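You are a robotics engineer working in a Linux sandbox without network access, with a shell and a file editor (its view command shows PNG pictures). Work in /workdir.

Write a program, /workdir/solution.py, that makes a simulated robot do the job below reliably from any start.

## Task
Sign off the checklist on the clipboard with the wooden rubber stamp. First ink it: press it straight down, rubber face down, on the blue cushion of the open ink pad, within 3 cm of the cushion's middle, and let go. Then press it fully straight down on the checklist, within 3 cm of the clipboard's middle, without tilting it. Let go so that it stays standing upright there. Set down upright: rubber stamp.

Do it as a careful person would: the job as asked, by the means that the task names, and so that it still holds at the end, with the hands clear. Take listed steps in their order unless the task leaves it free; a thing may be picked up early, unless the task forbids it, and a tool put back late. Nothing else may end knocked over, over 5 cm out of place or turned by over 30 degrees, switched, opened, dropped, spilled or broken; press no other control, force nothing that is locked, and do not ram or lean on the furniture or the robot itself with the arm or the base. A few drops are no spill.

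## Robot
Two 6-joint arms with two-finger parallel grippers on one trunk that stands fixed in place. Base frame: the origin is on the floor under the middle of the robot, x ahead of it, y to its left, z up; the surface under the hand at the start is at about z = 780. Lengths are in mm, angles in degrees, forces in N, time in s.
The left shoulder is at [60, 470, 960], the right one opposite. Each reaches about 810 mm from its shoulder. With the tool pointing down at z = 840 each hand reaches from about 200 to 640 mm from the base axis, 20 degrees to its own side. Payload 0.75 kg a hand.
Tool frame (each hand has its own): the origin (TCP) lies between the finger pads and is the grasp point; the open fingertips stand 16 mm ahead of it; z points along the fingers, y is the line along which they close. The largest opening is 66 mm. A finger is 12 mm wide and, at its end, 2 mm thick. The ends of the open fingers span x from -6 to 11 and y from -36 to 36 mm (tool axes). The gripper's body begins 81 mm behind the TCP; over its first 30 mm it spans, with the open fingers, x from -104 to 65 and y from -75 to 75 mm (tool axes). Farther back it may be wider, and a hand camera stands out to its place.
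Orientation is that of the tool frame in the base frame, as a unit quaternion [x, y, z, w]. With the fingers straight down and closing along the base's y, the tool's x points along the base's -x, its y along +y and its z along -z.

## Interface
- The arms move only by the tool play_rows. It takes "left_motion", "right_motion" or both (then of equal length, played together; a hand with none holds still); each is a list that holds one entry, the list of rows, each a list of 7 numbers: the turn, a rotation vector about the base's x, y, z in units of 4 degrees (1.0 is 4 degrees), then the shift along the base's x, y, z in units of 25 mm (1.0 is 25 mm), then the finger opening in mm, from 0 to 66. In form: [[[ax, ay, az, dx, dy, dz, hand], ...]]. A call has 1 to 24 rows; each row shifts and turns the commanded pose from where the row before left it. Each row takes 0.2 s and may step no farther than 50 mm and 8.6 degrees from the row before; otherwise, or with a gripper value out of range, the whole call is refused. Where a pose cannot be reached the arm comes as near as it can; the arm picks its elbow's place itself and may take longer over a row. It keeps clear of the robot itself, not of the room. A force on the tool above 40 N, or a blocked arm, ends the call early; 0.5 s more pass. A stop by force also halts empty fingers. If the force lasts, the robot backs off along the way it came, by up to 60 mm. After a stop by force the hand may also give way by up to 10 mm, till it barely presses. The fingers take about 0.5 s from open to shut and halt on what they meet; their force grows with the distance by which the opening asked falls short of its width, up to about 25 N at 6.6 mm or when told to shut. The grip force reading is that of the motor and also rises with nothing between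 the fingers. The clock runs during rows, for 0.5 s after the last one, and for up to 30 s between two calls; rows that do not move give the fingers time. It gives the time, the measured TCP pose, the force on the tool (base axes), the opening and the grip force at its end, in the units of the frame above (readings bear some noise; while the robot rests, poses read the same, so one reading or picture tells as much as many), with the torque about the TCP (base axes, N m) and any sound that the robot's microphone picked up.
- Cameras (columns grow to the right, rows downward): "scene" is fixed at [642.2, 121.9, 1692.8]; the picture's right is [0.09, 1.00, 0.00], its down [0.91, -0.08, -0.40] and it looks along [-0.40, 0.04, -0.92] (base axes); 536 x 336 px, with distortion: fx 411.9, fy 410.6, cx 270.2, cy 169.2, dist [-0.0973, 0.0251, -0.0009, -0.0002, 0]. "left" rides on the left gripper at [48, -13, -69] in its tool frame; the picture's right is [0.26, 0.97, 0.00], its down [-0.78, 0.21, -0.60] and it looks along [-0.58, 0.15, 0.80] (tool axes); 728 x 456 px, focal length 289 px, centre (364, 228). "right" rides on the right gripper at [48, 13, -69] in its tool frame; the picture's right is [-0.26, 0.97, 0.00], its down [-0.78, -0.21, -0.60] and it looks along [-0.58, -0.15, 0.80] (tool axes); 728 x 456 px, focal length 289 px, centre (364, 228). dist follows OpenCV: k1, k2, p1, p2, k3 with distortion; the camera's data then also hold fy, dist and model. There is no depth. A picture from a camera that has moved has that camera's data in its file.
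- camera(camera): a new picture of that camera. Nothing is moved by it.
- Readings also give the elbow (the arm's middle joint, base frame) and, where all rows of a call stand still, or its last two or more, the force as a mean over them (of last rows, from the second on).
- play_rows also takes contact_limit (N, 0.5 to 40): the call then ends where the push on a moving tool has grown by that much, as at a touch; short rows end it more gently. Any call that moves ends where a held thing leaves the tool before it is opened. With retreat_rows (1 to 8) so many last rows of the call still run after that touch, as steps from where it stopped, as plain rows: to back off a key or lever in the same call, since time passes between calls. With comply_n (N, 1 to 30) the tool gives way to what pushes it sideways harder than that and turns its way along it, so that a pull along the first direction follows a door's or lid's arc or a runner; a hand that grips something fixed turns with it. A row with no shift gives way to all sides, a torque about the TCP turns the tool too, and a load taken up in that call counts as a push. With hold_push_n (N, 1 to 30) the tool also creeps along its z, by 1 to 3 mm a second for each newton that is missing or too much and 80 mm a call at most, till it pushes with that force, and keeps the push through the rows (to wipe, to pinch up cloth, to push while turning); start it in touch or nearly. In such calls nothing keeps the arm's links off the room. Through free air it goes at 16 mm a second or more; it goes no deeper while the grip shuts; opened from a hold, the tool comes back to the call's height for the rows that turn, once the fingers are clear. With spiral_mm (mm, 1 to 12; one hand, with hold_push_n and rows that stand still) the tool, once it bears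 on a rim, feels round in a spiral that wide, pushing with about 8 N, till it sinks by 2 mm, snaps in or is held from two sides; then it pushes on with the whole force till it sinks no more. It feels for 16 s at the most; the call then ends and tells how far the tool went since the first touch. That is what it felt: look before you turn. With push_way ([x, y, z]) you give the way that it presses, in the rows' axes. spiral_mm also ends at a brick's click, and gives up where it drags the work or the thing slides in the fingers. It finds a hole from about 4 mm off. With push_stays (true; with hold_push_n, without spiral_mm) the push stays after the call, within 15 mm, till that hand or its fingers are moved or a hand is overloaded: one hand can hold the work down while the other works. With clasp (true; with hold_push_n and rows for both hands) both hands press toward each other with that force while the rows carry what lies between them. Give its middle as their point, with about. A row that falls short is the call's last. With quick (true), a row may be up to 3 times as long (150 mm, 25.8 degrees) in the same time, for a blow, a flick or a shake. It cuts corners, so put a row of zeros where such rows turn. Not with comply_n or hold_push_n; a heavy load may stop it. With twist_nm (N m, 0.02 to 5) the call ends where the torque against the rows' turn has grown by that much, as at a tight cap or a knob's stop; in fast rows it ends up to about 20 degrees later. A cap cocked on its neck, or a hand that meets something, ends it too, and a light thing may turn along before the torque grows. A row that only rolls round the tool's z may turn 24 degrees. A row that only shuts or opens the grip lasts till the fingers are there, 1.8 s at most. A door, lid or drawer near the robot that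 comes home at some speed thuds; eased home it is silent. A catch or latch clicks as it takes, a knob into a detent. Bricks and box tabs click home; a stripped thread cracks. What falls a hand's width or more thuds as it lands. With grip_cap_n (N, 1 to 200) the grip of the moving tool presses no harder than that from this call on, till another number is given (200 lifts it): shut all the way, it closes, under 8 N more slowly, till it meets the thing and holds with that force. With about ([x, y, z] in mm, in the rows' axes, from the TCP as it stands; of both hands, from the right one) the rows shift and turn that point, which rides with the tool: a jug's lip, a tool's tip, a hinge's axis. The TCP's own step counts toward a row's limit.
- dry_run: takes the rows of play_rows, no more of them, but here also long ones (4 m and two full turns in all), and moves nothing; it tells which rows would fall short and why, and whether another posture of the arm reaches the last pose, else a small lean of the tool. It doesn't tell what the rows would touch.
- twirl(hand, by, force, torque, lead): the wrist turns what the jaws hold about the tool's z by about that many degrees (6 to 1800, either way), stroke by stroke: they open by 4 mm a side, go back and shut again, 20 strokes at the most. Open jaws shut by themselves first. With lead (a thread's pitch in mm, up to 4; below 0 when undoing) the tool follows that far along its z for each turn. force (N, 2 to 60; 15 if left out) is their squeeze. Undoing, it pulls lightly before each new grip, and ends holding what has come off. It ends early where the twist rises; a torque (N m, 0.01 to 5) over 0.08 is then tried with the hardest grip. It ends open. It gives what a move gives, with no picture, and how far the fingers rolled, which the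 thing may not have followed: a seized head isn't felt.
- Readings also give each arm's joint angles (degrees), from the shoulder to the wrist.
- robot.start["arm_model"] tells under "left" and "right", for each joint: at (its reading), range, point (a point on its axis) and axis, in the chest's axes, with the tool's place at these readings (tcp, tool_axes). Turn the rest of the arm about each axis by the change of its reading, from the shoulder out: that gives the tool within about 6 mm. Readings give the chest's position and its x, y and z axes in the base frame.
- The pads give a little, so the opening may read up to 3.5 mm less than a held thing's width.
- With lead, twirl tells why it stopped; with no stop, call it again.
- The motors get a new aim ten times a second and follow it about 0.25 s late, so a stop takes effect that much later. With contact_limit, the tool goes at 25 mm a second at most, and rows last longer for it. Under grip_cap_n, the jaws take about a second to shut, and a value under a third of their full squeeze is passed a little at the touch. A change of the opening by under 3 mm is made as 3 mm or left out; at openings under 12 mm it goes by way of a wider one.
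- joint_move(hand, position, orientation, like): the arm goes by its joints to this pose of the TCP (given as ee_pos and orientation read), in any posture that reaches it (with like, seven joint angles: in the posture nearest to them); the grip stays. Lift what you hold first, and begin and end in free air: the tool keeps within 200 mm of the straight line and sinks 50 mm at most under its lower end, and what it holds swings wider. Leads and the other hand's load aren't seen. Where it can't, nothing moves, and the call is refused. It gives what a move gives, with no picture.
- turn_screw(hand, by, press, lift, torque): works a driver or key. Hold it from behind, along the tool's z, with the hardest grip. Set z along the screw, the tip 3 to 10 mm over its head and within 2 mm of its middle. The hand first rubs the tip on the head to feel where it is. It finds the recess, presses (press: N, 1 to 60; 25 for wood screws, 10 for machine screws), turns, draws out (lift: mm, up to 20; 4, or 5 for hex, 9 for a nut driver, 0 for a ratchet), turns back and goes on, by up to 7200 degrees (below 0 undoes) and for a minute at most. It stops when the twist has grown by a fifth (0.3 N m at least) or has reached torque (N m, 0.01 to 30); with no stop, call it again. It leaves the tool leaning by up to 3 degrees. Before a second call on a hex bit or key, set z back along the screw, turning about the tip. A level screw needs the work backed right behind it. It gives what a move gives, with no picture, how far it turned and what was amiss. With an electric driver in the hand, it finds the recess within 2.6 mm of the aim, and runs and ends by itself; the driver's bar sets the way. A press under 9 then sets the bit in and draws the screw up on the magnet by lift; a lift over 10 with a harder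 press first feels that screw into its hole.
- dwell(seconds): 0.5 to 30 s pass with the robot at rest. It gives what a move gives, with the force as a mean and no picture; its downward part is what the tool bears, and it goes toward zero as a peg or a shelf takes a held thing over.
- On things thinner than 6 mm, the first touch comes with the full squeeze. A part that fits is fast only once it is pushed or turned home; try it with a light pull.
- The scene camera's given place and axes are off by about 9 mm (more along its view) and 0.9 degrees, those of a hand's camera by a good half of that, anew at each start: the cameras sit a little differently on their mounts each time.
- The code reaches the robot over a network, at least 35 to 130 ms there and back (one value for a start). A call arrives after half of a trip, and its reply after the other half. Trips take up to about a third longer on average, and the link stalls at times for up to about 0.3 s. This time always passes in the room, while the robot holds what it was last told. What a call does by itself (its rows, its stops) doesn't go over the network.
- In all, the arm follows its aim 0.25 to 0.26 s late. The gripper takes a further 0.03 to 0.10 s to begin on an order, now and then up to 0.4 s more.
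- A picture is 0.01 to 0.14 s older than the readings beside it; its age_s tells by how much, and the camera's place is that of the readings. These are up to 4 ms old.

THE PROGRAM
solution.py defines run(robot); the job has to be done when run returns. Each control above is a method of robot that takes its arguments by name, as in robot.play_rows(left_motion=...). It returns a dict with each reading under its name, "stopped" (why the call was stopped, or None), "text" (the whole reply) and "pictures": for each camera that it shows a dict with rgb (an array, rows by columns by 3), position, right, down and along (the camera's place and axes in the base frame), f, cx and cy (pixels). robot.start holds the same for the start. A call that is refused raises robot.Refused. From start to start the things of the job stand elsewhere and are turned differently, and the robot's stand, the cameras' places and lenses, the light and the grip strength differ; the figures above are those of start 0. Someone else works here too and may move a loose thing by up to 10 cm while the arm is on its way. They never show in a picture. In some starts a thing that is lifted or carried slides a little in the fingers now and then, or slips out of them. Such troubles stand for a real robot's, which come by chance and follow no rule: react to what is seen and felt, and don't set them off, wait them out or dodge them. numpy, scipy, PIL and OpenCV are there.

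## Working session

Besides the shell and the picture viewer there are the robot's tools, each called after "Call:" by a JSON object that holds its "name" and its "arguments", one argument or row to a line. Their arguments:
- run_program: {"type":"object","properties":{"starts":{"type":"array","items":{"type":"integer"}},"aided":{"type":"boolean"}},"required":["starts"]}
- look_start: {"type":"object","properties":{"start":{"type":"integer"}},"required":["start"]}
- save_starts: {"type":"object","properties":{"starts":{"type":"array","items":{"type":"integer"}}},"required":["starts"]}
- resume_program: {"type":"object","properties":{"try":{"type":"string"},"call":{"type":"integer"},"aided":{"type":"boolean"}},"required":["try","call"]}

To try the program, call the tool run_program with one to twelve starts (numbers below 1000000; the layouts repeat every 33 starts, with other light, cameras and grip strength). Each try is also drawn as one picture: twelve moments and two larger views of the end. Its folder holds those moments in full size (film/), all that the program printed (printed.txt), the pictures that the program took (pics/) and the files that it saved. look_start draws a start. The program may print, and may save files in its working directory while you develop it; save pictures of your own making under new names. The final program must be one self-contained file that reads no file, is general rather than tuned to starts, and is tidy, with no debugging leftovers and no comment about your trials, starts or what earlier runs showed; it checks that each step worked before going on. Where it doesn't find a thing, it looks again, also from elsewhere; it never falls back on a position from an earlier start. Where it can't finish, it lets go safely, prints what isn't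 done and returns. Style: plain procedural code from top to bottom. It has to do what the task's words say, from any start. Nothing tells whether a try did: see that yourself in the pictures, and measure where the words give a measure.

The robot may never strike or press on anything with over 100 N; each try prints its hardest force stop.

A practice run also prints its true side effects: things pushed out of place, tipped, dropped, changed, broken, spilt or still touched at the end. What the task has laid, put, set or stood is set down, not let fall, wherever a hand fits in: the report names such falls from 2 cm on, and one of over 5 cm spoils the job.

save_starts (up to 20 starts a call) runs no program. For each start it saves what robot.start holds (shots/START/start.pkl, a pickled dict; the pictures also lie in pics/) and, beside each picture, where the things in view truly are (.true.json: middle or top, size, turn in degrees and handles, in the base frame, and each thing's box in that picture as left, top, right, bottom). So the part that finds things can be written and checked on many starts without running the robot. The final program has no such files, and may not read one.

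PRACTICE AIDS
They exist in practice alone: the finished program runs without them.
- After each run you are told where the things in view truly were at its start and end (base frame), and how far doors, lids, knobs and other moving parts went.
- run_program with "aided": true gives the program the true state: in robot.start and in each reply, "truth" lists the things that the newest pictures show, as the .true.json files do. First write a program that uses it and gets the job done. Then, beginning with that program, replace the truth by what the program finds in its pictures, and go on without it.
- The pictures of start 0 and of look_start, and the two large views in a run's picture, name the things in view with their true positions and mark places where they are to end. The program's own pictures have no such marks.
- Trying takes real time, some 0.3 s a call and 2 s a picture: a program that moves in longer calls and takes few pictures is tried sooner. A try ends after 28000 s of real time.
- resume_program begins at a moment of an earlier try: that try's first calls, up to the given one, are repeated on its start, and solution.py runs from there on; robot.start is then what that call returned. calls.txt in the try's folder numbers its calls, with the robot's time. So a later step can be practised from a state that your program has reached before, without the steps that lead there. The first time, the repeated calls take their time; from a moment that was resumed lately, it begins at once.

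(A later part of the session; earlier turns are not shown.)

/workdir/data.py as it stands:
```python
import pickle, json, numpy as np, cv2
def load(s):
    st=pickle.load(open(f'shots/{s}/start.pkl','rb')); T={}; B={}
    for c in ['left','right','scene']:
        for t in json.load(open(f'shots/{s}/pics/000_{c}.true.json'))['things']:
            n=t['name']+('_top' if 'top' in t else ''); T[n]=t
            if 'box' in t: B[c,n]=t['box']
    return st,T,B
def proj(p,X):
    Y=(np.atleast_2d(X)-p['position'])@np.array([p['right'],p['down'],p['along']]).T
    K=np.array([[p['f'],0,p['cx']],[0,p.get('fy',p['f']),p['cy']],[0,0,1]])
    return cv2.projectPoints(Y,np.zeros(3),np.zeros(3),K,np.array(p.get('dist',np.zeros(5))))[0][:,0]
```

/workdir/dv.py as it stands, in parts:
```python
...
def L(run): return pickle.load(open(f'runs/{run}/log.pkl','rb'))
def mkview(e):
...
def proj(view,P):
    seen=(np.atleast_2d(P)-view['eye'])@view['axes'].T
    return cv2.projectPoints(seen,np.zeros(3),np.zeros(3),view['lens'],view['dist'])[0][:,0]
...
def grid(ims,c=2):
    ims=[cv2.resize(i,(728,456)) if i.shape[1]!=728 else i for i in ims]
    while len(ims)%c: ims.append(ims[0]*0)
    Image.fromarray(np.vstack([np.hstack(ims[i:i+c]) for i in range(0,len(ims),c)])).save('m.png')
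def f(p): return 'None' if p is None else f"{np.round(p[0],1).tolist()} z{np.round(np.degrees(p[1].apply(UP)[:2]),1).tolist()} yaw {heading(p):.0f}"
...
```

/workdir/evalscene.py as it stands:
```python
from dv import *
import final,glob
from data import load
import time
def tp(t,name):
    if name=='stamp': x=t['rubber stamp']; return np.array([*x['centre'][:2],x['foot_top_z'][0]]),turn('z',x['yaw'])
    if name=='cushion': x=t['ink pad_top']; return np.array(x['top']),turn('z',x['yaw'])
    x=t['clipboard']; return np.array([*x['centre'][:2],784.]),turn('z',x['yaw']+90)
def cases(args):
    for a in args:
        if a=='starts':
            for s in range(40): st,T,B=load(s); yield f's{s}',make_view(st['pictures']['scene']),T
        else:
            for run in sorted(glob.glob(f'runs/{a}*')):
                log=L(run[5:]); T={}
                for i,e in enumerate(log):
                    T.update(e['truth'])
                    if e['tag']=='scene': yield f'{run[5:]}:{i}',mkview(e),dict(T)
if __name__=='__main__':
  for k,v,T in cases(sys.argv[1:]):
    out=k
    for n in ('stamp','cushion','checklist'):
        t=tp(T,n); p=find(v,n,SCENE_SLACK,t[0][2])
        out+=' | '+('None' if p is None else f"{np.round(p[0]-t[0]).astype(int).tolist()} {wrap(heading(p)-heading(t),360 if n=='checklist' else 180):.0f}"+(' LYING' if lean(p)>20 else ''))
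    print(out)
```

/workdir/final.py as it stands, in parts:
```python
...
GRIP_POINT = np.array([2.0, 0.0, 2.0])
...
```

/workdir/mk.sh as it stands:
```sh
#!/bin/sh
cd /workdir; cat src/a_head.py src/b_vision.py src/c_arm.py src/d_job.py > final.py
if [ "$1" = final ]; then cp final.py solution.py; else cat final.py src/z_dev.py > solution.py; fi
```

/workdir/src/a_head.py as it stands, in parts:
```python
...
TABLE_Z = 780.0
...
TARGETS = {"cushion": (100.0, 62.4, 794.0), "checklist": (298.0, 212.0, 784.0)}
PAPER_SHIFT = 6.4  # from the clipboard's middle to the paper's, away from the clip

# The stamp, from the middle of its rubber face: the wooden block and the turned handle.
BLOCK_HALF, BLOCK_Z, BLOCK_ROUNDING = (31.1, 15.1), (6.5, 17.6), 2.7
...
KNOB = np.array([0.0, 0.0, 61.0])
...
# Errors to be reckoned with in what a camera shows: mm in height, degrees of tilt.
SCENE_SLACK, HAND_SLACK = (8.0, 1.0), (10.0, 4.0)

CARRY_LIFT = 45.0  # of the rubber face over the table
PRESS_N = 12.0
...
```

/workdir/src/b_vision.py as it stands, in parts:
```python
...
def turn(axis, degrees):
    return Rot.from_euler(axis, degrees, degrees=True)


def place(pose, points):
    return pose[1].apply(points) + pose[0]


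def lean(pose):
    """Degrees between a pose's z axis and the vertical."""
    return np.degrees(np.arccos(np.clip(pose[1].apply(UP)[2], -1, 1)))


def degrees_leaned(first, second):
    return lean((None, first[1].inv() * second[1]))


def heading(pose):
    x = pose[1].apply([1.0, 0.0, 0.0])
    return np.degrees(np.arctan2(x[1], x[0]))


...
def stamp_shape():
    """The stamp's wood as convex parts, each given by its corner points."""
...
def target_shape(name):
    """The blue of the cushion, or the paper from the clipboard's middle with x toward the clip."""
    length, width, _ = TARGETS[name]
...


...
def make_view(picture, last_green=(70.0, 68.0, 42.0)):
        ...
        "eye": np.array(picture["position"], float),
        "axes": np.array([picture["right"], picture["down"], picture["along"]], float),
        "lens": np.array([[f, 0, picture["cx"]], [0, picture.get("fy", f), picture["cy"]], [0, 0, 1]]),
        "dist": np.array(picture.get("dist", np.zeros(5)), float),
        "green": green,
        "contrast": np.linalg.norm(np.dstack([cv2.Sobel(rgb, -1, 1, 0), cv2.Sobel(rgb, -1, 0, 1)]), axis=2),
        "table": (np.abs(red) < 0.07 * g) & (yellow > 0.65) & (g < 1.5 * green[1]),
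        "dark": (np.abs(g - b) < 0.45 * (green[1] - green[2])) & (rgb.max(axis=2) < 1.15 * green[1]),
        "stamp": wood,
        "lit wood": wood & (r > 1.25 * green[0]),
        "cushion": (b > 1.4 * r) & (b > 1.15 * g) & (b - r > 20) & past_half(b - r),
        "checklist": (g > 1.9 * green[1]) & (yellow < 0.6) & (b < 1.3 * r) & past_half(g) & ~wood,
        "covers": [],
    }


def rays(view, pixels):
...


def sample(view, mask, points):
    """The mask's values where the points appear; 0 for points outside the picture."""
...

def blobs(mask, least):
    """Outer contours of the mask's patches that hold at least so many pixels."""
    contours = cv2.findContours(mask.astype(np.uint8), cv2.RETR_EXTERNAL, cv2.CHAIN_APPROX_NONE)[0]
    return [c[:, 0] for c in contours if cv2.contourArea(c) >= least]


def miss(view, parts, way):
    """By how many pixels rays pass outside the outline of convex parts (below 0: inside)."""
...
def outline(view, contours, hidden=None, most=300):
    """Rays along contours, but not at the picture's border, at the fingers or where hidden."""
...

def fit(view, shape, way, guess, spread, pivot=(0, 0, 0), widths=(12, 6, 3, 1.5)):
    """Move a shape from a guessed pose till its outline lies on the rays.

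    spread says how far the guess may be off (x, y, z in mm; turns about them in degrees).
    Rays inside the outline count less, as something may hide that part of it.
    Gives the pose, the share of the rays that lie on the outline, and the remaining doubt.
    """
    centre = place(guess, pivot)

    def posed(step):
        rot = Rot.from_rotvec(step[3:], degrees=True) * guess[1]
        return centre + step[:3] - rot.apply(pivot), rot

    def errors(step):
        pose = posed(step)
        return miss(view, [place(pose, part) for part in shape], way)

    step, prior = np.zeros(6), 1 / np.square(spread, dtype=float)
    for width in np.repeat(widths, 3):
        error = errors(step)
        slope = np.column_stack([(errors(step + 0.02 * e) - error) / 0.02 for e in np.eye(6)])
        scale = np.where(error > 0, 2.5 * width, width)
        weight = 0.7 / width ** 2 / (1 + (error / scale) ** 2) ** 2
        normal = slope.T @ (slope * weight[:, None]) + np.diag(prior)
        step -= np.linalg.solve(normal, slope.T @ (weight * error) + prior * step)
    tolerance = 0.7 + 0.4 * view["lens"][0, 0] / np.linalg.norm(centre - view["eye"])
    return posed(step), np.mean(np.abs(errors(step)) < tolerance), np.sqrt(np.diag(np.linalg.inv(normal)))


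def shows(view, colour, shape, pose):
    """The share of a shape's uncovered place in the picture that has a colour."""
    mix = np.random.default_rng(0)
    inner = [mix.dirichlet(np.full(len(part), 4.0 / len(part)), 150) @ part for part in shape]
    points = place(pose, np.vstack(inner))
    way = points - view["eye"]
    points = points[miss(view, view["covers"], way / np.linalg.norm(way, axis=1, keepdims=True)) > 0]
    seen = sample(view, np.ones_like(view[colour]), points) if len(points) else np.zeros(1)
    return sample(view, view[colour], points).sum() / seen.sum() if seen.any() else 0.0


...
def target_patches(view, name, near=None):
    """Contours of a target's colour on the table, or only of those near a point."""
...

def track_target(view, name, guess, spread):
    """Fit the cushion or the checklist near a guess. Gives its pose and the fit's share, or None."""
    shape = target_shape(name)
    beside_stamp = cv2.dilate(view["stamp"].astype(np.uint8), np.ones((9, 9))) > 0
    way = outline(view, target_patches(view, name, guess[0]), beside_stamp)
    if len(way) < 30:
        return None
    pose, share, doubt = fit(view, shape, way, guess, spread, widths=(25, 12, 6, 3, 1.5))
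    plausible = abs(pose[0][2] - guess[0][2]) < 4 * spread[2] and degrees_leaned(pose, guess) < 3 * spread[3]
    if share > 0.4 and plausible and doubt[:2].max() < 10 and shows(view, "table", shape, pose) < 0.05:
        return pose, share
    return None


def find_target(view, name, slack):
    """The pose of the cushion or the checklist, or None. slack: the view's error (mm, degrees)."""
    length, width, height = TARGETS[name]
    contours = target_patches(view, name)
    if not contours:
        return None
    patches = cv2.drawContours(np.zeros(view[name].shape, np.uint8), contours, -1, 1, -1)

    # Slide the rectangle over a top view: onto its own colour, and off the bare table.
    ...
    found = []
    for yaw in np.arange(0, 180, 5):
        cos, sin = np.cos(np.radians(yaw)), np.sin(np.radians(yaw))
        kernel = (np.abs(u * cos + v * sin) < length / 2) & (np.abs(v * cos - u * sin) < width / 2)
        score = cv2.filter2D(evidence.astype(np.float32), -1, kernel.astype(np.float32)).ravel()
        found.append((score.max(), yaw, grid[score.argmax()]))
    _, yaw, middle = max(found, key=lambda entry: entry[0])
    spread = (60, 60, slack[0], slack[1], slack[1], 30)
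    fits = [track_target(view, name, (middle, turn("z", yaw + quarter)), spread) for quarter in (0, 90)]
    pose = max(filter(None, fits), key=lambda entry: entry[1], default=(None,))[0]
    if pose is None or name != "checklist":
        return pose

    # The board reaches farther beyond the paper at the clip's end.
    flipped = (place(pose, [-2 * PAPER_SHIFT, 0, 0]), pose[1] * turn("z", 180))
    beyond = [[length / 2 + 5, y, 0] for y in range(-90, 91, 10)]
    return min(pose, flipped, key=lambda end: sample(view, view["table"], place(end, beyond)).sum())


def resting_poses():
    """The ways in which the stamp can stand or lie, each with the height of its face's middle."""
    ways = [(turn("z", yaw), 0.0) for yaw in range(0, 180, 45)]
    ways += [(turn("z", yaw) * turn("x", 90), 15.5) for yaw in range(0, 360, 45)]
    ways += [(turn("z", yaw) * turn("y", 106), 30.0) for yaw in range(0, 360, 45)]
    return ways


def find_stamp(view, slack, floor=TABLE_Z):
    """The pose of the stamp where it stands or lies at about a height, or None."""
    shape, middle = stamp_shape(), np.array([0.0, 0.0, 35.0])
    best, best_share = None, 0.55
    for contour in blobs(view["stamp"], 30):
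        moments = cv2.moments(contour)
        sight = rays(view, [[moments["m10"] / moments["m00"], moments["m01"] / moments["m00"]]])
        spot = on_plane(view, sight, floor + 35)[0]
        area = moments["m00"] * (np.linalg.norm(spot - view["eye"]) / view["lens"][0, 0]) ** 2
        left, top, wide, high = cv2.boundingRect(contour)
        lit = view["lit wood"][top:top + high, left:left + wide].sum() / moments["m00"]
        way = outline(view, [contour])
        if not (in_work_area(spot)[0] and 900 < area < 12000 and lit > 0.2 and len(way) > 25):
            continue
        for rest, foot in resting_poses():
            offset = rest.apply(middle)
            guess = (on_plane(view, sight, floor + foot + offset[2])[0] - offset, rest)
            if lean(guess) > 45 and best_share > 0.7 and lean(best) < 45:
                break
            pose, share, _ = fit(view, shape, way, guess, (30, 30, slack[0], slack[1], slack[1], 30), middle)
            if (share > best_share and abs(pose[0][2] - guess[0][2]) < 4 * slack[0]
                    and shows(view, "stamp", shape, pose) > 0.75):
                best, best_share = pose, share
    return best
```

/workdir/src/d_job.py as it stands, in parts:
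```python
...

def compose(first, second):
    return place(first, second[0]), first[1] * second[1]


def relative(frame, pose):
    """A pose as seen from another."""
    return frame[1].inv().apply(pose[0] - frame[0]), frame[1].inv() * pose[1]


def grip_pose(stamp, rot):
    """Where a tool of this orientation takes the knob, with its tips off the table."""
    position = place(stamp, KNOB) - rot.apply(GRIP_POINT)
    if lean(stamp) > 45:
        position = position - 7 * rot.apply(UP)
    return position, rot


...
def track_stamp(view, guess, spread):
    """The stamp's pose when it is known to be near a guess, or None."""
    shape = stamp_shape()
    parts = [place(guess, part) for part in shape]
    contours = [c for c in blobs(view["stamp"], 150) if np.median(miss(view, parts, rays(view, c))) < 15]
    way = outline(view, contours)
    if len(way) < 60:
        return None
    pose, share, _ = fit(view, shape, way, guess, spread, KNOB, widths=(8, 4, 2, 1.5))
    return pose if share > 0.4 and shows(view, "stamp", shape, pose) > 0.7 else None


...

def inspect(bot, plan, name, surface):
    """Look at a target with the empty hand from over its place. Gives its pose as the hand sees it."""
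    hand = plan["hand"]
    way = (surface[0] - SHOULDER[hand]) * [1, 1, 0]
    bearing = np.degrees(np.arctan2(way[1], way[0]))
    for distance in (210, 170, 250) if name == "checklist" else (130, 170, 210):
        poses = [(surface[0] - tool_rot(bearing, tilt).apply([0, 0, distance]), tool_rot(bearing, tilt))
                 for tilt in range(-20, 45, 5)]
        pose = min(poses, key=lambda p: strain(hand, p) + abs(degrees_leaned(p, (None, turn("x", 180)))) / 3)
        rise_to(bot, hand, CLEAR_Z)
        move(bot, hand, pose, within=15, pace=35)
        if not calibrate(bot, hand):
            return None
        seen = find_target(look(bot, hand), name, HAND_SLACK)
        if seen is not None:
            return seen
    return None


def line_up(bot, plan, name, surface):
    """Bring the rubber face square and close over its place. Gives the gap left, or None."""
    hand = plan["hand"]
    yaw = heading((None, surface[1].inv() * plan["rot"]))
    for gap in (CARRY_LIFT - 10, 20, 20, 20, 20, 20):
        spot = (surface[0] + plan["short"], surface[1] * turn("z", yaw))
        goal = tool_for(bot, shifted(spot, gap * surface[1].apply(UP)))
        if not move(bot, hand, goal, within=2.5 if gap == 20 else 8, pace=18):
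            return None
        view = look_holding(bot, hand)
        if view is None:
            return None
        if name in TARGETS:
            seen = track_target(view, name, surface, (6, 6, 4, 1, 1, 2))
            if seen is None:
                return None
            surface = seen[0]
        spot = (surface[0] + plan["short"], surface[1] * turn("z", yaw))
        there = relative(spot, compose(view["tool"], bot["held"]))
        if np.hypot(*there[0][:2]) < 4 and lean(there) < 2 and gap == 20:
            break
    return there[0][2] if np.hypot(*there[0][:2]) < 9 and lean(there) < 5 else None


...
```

View /workdir/m.png

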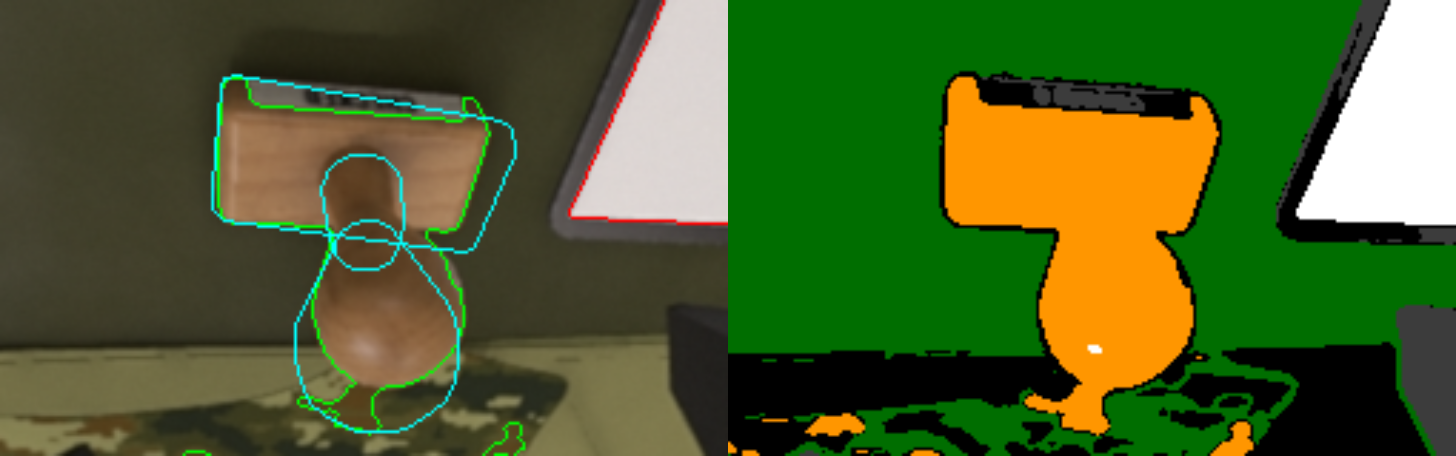

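```bash
cd /workdir && python - <<'E'
s=open('src/b_vision.py').read()
a=s.index('def fit('); b=s.index('def shows(')
s=s[:a]+'''def fit(view, shape, way, guess, spread, widths, pivot=(0, 0, 0), inside_weight=1.0):
    """Move a shape from a guessed pose till its outline lies on the rays.

    spread says how far the guess may be off (x, y, z in mm; turns about them in degrees).
    widths are the distances in pixels, one a round, beyond which a ray hardly counts.
    Gives the pose and the share of the rays that lie on the outline.
    """
    centre = place(guess, pivot)

    def posed(step):
        rot = Rot.from_rotvec(step[3:], degrees=True) * guess[1]
        return centre + step[:3] - rot.apply(pivot), rot

    def errors(step):
        pose = posed(step)
        return miss(view, [place(pose, part) for part in shape], way)

    step, prior = np.zeros(6), 1 / np.square(spread, dtype=float)
    for width in np.repeat(widths, 3):
        error = errors(step)
        slope = np.column_stack([(errors(step + 0.02 * e) - error) / 0.02 for e in np.eye(6)])
        weight = np.where(error > 0, 1, inside_weight) / (width + error ** 2 / width) ** 2
        weight *= INDEPENDENT_RAYS / len(way)
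        normal = slope.T @ (slope * weight[:, None]) + np.diag(prior)
        step -= np.linalg.solve(normal, slope.T @ (weight * error) + prior * step)
    tolerance = 0.7 + 0.4 * view["lens"][0, 0] / np.linalg.norm(centre - view["eye"])
    return posed(step), np.mean(np.abs(errors(step)) < tolerance)


'''+s[b:]
a=s.index('def track_target'); b=s.index('def find_target')
s=s[:a]+'''def track_target(view, name, guess, spread):
    """Fit the cushion or the checklist near a guess. Gives its pose and the fit's share, or None."""
    shape = target_shape(name)
    hidden = grown(view["stamp"], 4) | ~grown(view["rim"], 3)
    way = outline(view, target_patches(view, name, guess[0]), hidden)
    if name == "checklist":
        way = way[miss(view, [place(guess, CLIP)], way) > 0]
    if len(way) < 30:
        return None
    pose, share = fit(view, shape, way, guess, spread, (30, 15, 8, 4, 2, 1.5), inside_weight=0.3)
    plausible = (np.all(np.abs(pose[0] - guess[0]) < 4 * np.array(spread[:3]))
                 and lean(relative(guess, pose)) < 3 * spread[3])
    return (pose, share) if share > 0.5 and plausible and shows(view, "table", shape, pose) < 0.05 else None


'''+s[b:]
a=s.index('    fits = [track_target'); b=s.index('def resting_poses')
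s=s[:a]+'''    fits = [track_target(view, name, (middle, turn("z", yaw + quarter)), spread)
            for quarter in ((0, 90, 180, 270) if name == "checklist" else (0, 90))]

    # The board reaches farther beyond the paper at the clip's end.
    beyond = [[length / 2 + 5, y, 0] for y in range(-90, 91, 10)]
    return max(filter(None, fits), default=(None,),
               key=lambda f: f[1] - 0.1 * sample(view, view["table"], place(f[0], beyond)).mean())[0]


'''+s[b:]
s=s.replace('''def degrees_leaned(first, second):
    return lean((None, first[1].inv() * second[1]))


''','')
s=s.replace('''def lean(pose):''','''def compose(first, second):
    return place(first, second[0]), first[1] * second[1]


def relative(frame, pose):
    """A pose as seen from another."""
    return frame[1].inv().apply(pose[0] - frame[0]), frame[1].inv() * pose[1]


def lean(pose):''')
s=s.replace('''        "stamp": wood,
''','''        "rim": (g < 1.6 * green[1]) & (b < 1.4 * r),
        "stamp": wood,
''')
s=s.replace('''def blobs(mask, least):''','''def grown(mask, pixels):
    return cv2.dilate(mask.astype(np.uint8), np.ones((2 * pixels + 1,) * 2)) > 0


def wood_patches(view):
    """Contours of the wood-coloured patches, freed of offshoots much thinner than the stamp's neck."""
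    radius = int(3 * view["lens"][0, 0] / max(view["eye"][2] - TABLE_Z, 150))
    disc = cv2.getStructuringElement(cv2.MORPH_ELLIPSE, (2 * radius + 1,) * 2)
    return blobs(cv2.morphologyEx(view["stamp"].astype(np.uint8), cv2.MORPH_OPEN, disc), 30)


def blobs(mask, least):''')
s=s.replace('for contour in blobs(view["stamp"], 30):','for contour in wood_patches(view):')
s=s.replace('pose, share, _ = fit(view, shape, way, guess, (30, 30, slack[0], slack[1], slack[1], 30), middle)','''pose, share = fit(view, shape, way, guess, (30, 30, slack[0], slack[1], slack[1], 30),
                              (12, 6, 3, 1.5), middle)''')
s=s.replace("best, best_share = None, 0.55","best, best_share = None, 0.5")
open('src/b_vision.py','w').write(s)

s=open('src/a_head.py').read()
s=s.replace('''away from the clip
''','''away from the clip
CLIP = np.array([[x, y, z] for x in (105, 175) for y in (-70, 70) for z in (0, 16)])  # with a margin
''')
s=s.replace('''HAND_SLACK = (8.0, 1.0), (10.0, 4.0)
''','''HAND_SLACK = (8.0, 1.0), (10.0, 4.0)
INDEPENDENT_RAYS = 60  # neighbouring points of an outline share their errors
''')
open('src/a_head.py','w').write(s)

s=open('src/d_job.py').read()
a=s.index('def compose'); b=s.index('def grip_pose'); s=s[:a]+s[b:]
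a=s.index('def inspect'); b=s.index('def line_up'); s=s[:a]+s[b:]
s=s.replace('''[c for c in blobs(view["stamp"], 150) if np.median''','''[c for c in wood_patches(view) if np.median''')
s=s.replace('pose, share, _ = fit(view, shape, way, guess, spread, KNOB, widths=(8, 4, 2, 1.5))','pose, share = fit(view, shape, way, guess, spread, (12, 6, 3, 1.5), KNOB)')
open('src/d_job.py','w').write(s)
E
./mk.sh; cat > evalhand.py <<'E'
from evalscene import *
rng=np.random.default_rng(0); out=[]; n=0; S=[]
for a in sys.argv[1:]:
  for run in sorted(glob.glob(f'runs/{a}*')):
    log=L(run[5:]); T={}
    for i,e in enumerate(log):
        T.update(e['truth'])
        if e['tag']=='scene' or not e['mount'][e['tag']]['known'] or e['read'][e['tag']+'_opening']<60: continue
        v=mkview(e); t=tp(T,'stamp'); k=relative(v['tool'],(place(t,KNOB),t[1]))[0]
        if abs(k[1])>40 or not 60<k[2]<130 or abs(k[0])>70: continue
        sh=[]; _fit=final.fit
        p=find_stamp(v,HAND_SLACK,787.); n+=1
        if p is None or np.linalg.norm(p[0]-t[0])>16 or lean(p)>7: print(run[5:],i,f(p),f(t))
        else: S.append(fit(v,stamp_shape(),outline(v,[min(wood_patches(v),key=lambda c:np.median(abs(miss(v,[place(p,q) for q in stamp_shape()],rays(v,c)))))]),p,(3,3,3,1,1,1),(1.5,))[1])
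print(n,np.sort(S)[:10].round(2))
E
python evalhand.py 008 009 010; python evalscene.py starts | awk -F'|' '{print}' | grep -E "None|LYING|-?(90|180|179|178)$" 
```

```text
36 [0.64 0.64 0.67 0.67 0.68 0.69 0.71 0.71 0.73 0.74]
s6 | [8, 2, -3] 2 | [5, 7, -2] 0 | None
s16 | [-8, 2, 0] -0 | [-10, 1, -1] -1 | None
s19 | [-10, 6, -2] -0 | [-12, 8, 0] 0 | None
s32 | [2, -7, -1] -1 | [3, -6, 1] 0 | None
```

```bash
cd /workdir && cat > evalhover.py <<'E'
from evalscene import *
rng=np.random.default_rng(0)
for a in sys.argv[1:]:
  for run in sorted(glob.glob(f'runs/{a}*')):
    log=L(run[5:]); T={}; last=None
    for i,e in enumerate(log):
        T.update(e['truth'])
        if e['tag']=='scene' or not e['mount'][e['tag']]['known']: continue
        v=mkview(e); st=T['rubber stamp']; t=tp(T,'stamp')
        if e['read'][e['tag']+'_opening']>60:
            k=relative(v['tool'],(place(t,KNOB),t[1]))[0]
            if np.linalg.norm(k)<25: last=(v,t)
            continue
        for name in ('cushion','checklist'):
            g=tp(T,name)
            if np.linalg.norm((g[0]-t[0])[:2])>40 or last is None or t[0][2]-g[0][2]<10: continue
            p0=track_stamp(last[0],(place(last[0]['tool'],GRIP_POINT)-KNOB,last[1][1]),(6,6,6,4,4,6))
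            if p0 is None: print('lost0',run,i); continue
            held=relative(last[0]['tool'],p0); p=track_stamp(v,compose(v['tool'],held),(4,2,6,6,6,6))
            if p is None: print('lost',run,i); continue
            v['covers']+=[place(p,q) for q in stamp_shape()]
            tilt=p0[1]*turn('z',-heading(p0)); res=[]
            for j in range(4):
                guess=(g[0]+p0[0]-last[1][0]+np.r_[rng.normal(0,5,2),0],tilt*g[1]*turn('z',rng.normal(0,1)))
                r=track_target(v,name,guess,(8,8,5,2.5,2.5,5))
                if r is None: res.append('None'); continue
                th=relative(r[0],p); tt=relative(g,(np.array(st['centre'])-[0,0,39],t[1])); c=place(th,[0,0,39])-[0,0,39]
                res.append(f"{np.round(c-tt[0]).astype(int).tolist()} {lean(th):.1f} {r[1]:.2f}".replace(', ',','))
            print(run[5:],i,name[:3],'tilt',st['tilt'],'|',' | '.join(res))
E
python evalhover.py 008 009 010
```

```text
008_start6 5 cus tilt 3 | [-1,2,-1] 3.3 0.92 | [-1,2,-1] 3.3 0.92 | [-1,2,-1] 3.3 0.92 | [-1,1,-1] 3.2 0.92
008_start6 6 cus tilt 3 | [-1,1,0] 2.3 0.75 | [-1,1,0] 2.3 0.75 | [-1,1,0] 2.4 0.75 | [-1,1,0] 2.3 0.75
008_start6 12 che tilt 4 | [-1,0,0] 5.9 0.95 | [0,1,-1] 5.8 0.95 | [0,2,-1] 5.8 0.95 | [0,0,0] 5.9 0.95
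008_start6 13 che tilt 3 | [-2,0,0] 1.5 0.96 | [-5,-3,0] 1.3 0.96 | [-2,-1,0] 1.4 0.96 | [-1,0,0] 1.5 0.96
008_start6 20 che tilt 1 | [1,0,-1] 1.3 0.82 | [0,2,-1] 1.7 0.76 | [1,3,-1] 1.9 0.76 | [-2,-1,-1] 0.8 0.81
008_start6 26 che tilt 5 | [-4,1,0] 4.7 0.52 | [0,1,0] 5.1 0.54 | None | [0,3,0] 5.7 0.54
009_start0 7 cus tilt 1 | [3,-2,4] 1.8 1.00 | [-2,-1,1] 1.9 1.00 | [-3,0,0] 1.6 1.00 | [-1,-1,2] 1.7 1.00
009_start0 8 cus tilt 2 | [-2,0,1] 2.0 1.00 | [6,-1,1] 2.5 0.93 | [-1,0,1] 1.8 1.00 | [-1,0,1] 2.0 1.00
009_start0 35 che tilt 4 | [1,0,0] 3.1 0.79 | [1,0,0] 3.1 0.79 | [2,0,0] 3.1 0.79 | [2,-1,0] 3.1 0.79
009_start0 43 che tilt 5 | [2,-6,-4] 6.7 0.53 | [7,-3,-5] 7.5 0.53 | [8,-3,-5] 7.9 0.55 | [4,-2,-5] 7.3 0.53
009_start23 7 cus tilt 3 | [1,0,0] 2.9 1.00 | [1,0,0] 2.9 1.00 | [1,0,0] 2.9 1.00 | [1,0,0] 3.0 1.00
009_start23 8 cus tilt 3 | [1,0,0] 3.7 1.00 | [1,0,0] 3.7 1.00 | [-8,0,0] 3.5 0.73 | [1,0,0] 3.7 1.00
009_start23 17 che tilt 0 | [0,1,-1] 0.8 0.89 | [0,0,-1] 0.8 0.88 | [0,1,-1] 0.7 0.89 | [0,0,-1] 0.7 0.89
009_start23 25 che tilt 1 | [-5,-3,-6] 0.3 0.77 | [-10,-1,-6] 1.2 0.77 | [-6,-3,-6] 0.3 0.77 | [-6,-3,-6] 0.2 0.77
009_start23 26 che tilt 2 | [1,-4,-6] 3.5 0.79 | [-4,-3,-6] 2.5 0.79 | [-4,-4,-6] 2.7 0.79 | [-3,-5,-6] 3.0 0.79
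009_start6 7 cus tilt 4 | [-1,2,-1] 4.1 0.96 | [-1,2,-1] 4.1 0.96 | [-1,2,-1] 4.1 0.95 | [-1,2,-1] 4.2 0.96
009_start6 8 cus tilt 5 | [-1,1,0] 4.7 0.83 | [-1,1,0] 4.7 0.83 | [-1,1,0] 4.8 0.83 | [-1,1,0] 4.8 0.83
009_start6 19 cus tilt 4 | [0,2,0] 4.4 0.54 | [-1,2,0] 4.4 0.54 | [0,2,0] 4.3 0.54 | [0,2,0] 4.4 0.54
009_start6 20 cus tilt 4 | [1,1,1] 3.7 0.78 | [1,1,1] 3.6 0.78 | [1,1,1] 3.7 0.78 | [1,1,1] 3.6 0.78
010_start0 8 cus tilt 10 | [-1,-1,0] 7.7 1.00 | [-4,0,0] 6.7 1.00 | [-1,-1,0] 7.5 1.00 | [0,-1,0] 7.9 1.00
010_start0 9 cus tilt 2 | [0,0,0] 1.3 1.00 | [-1,0,0] 1.6 1.00 | [-1,0,0] 1.6 1.00 | [-1,0,0] 1.6 1.00
010_start0 18 che tilt 5 | [1,0,0] 3.0 0.83 | [1,0,0] 2.9 0.83 | [-1,0,0] 2.7 0.83 | [2,0,0] 3.0 0.83
010_start0 19 che tilt 6 | [1,0,0] 3.7 0.99 | [3,0,0] 3.8 0.99 | [0,1,0] 3.6 0.99 | [2,0,0] 3.9 0.99
010_start0 20 che tilt 6 | [2,0,0] 4.2 0.97 | [1,0,0] 4.1 0.97 | [2,0,0] 4.2 0.97 | [2,-1,0] 4.3 0.97
010_start0 21 che tilt 4 | [0,0,0] 1.6 0.97 | [1,0,-1] 1.6 0.97 | [1,0,-1] 1.6 0.97 | [2,0,-1] 1.7 0.97
010_start0 22 che tilt 2 | [0,1,0] 0.4 0.85 | [0,-9,-5] 2.4 0.67 | [1,0,0] 0.7 0.85 | [1,0,0] 0.6 0.85
010_start0 23 che tilt 3 | [2,0,0] 1.1 0.92 | [1,0,0] 1.1 0.92 | [0,0,0] 1.0 0.92 | [2,-1,0] 1.1 0.92
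010_start1 8 cus tilt 2 | [-2,-3,0] 1.0 0.81 | [-2,-3,0] 1.0 0.80 | [-2,-3,0] 1.0 0.81 | [-2,-3,0] 1.0 0.80
010_start1 9 cus tilt 0 | [-1,-2,0] 0.7 0.79 | [-2,-2,0] 0.9 0.79 | [-1,-2,0] 0.7 0.79 | [-2,-2,0] 1.0 0.79
010_start1 28 che tilt 6 | None | [2,-1,-1] 5.8 0.50 | [1,-1,-1] 5.7 0.51 | [0,-1,-1] 5.5 0.52
010_start1 37 che tilt 8 | [-8,0,-6] 8.6 0.60 | None | None | [-5,1,-5] 8.8 0.60
010_start1 45 che tilt 7 | [-1,0,-1] 6.9 0.51 | None | None | None
010_start12 8 cus tilt 2 | [-2,-1,1] 4.5 0.73 | [-1,-1,1] 4.4 0.73 | [-2,-1,1] 4.4 0.73 | [-2,-1,1] 4.5 0.73
010_start12 9 cus tilt 0 | [-1,-1,1] 3.3 0.70 | [-2,-1,1] 3.4 0.70 | [-2,0,1] 3.7 0.70 | [-1,-1,1] 3.3 0.70
010_start12 19 che tilt 2 | [0,-9,0] 1.9 0.51 | [1,-7,0] 1.5 0.51 | [0,-9,0] 2.0 0.51 | [-5,-8,0] 1.6 0.51
010_start12 28 che tilt 2 | [-9,-8,-2] 2.3 0.58 | [-13,-8,-1] 2.1 0.61 | [-2,-8,-1] 2.0 0.57 | [-12,-8,-1] 2.1 0.61
010_start12 29 che tilt 3 | None | None | None | None
010_start2 7 cus tilt 1 | [0,1,1] 1.4 0.94 | [0,1,1] 1.4 0.94 | [0,1,1] 1.4 0.94 | [0,1,1] 1.4 0.94
010_start2 8 cus tilt 1 | [0,2,0] 1.4 0.84 | [0,2,0] 1.3 0.84 | [0,2,0] 1.4 0.84 | [0,2,0] 1.3 0.84
010_start2 18 che tilt 1 | [1,2,-1] 0.8 1.00 | [1,2,-1] 0.8 1.00 | [2,1,0] 0.9 1.00 | [-16,1,-3] 1.6 0.96
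010_start2 19 che tilt 2 | [2,1,0] 0.6 1.00 | [0,0,0] 0.6 1.00 | [1,1,0] 0.6 1.00 | [-1,0,0] 0.6 1.00
010_start6 7 cus tilt 2 | [-1,2,0] 2.4 0.89 | [-1,2,0] 2.4 0.89 | [-1,2,0] 2.4 0.89 | [-1,2,0] 2.4 0.89
010_start6 8 cus tilt 2 | [-1,2,0] 2.5 0.78 | [-1,2,0] 2.5 0.78 | [-1,2,0] 2.5 0.78 | [-1,2,0] 2.5 0.78
010_start6 17 che tilt 0 | [5,-5,4] 0.8 0.93 | [0,0,0] 0.8 0.93 | [-3,2,-1] 0.8 0.93 | [6,1,1] 1.1 0.93
010_start6 18 che tilt 1 | [-1,0,0] 1.4 1.00 | [-4,-3,1] 1.0 1.00 | [-4,-2,1] 1.0 1.00 | [-4,-2,0] 1.0 1.00
```

```bash
cd /workdir && cat > t.py <<'E'
from evalscene import *
ims=[]
for run,i in (('008_start6',26),('009_start0',43),('009_start23',25),('010_start1',37),('010_start12',29),('010_start12',9)):
    log=L(run); T={}
    for e in log[:i+1]: T.update(e['truth'])
    name='checklist' if i>10 else 'cushion'
    view=mkview(log[i]); g=tp(T,name); im=log[i]['pic']['rgb'].copy()
    hidden = grown(view["stamp"], 4) | ~grown(view["rim"], 3)
    way = outline(view, target_patches(view, name, g[0]), hidden)
    way = way[miss(view, [place(g, CLIP)], way) > 0] if i>10 else way
    for u in proj(view,view['eye']+way*100): cv2.circle(im,tuple(u.round().astype(int).tolist()),2,(255,0,0),-1)
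    for part in view['covers']: cv2.polylines(im,[cv2.convexHull(proj(view,part).astype(np.int32))],True,(0,255,255),1)
    ims.append(im)
grid(ims)
E
python t.py
```

```text
(no output)
```

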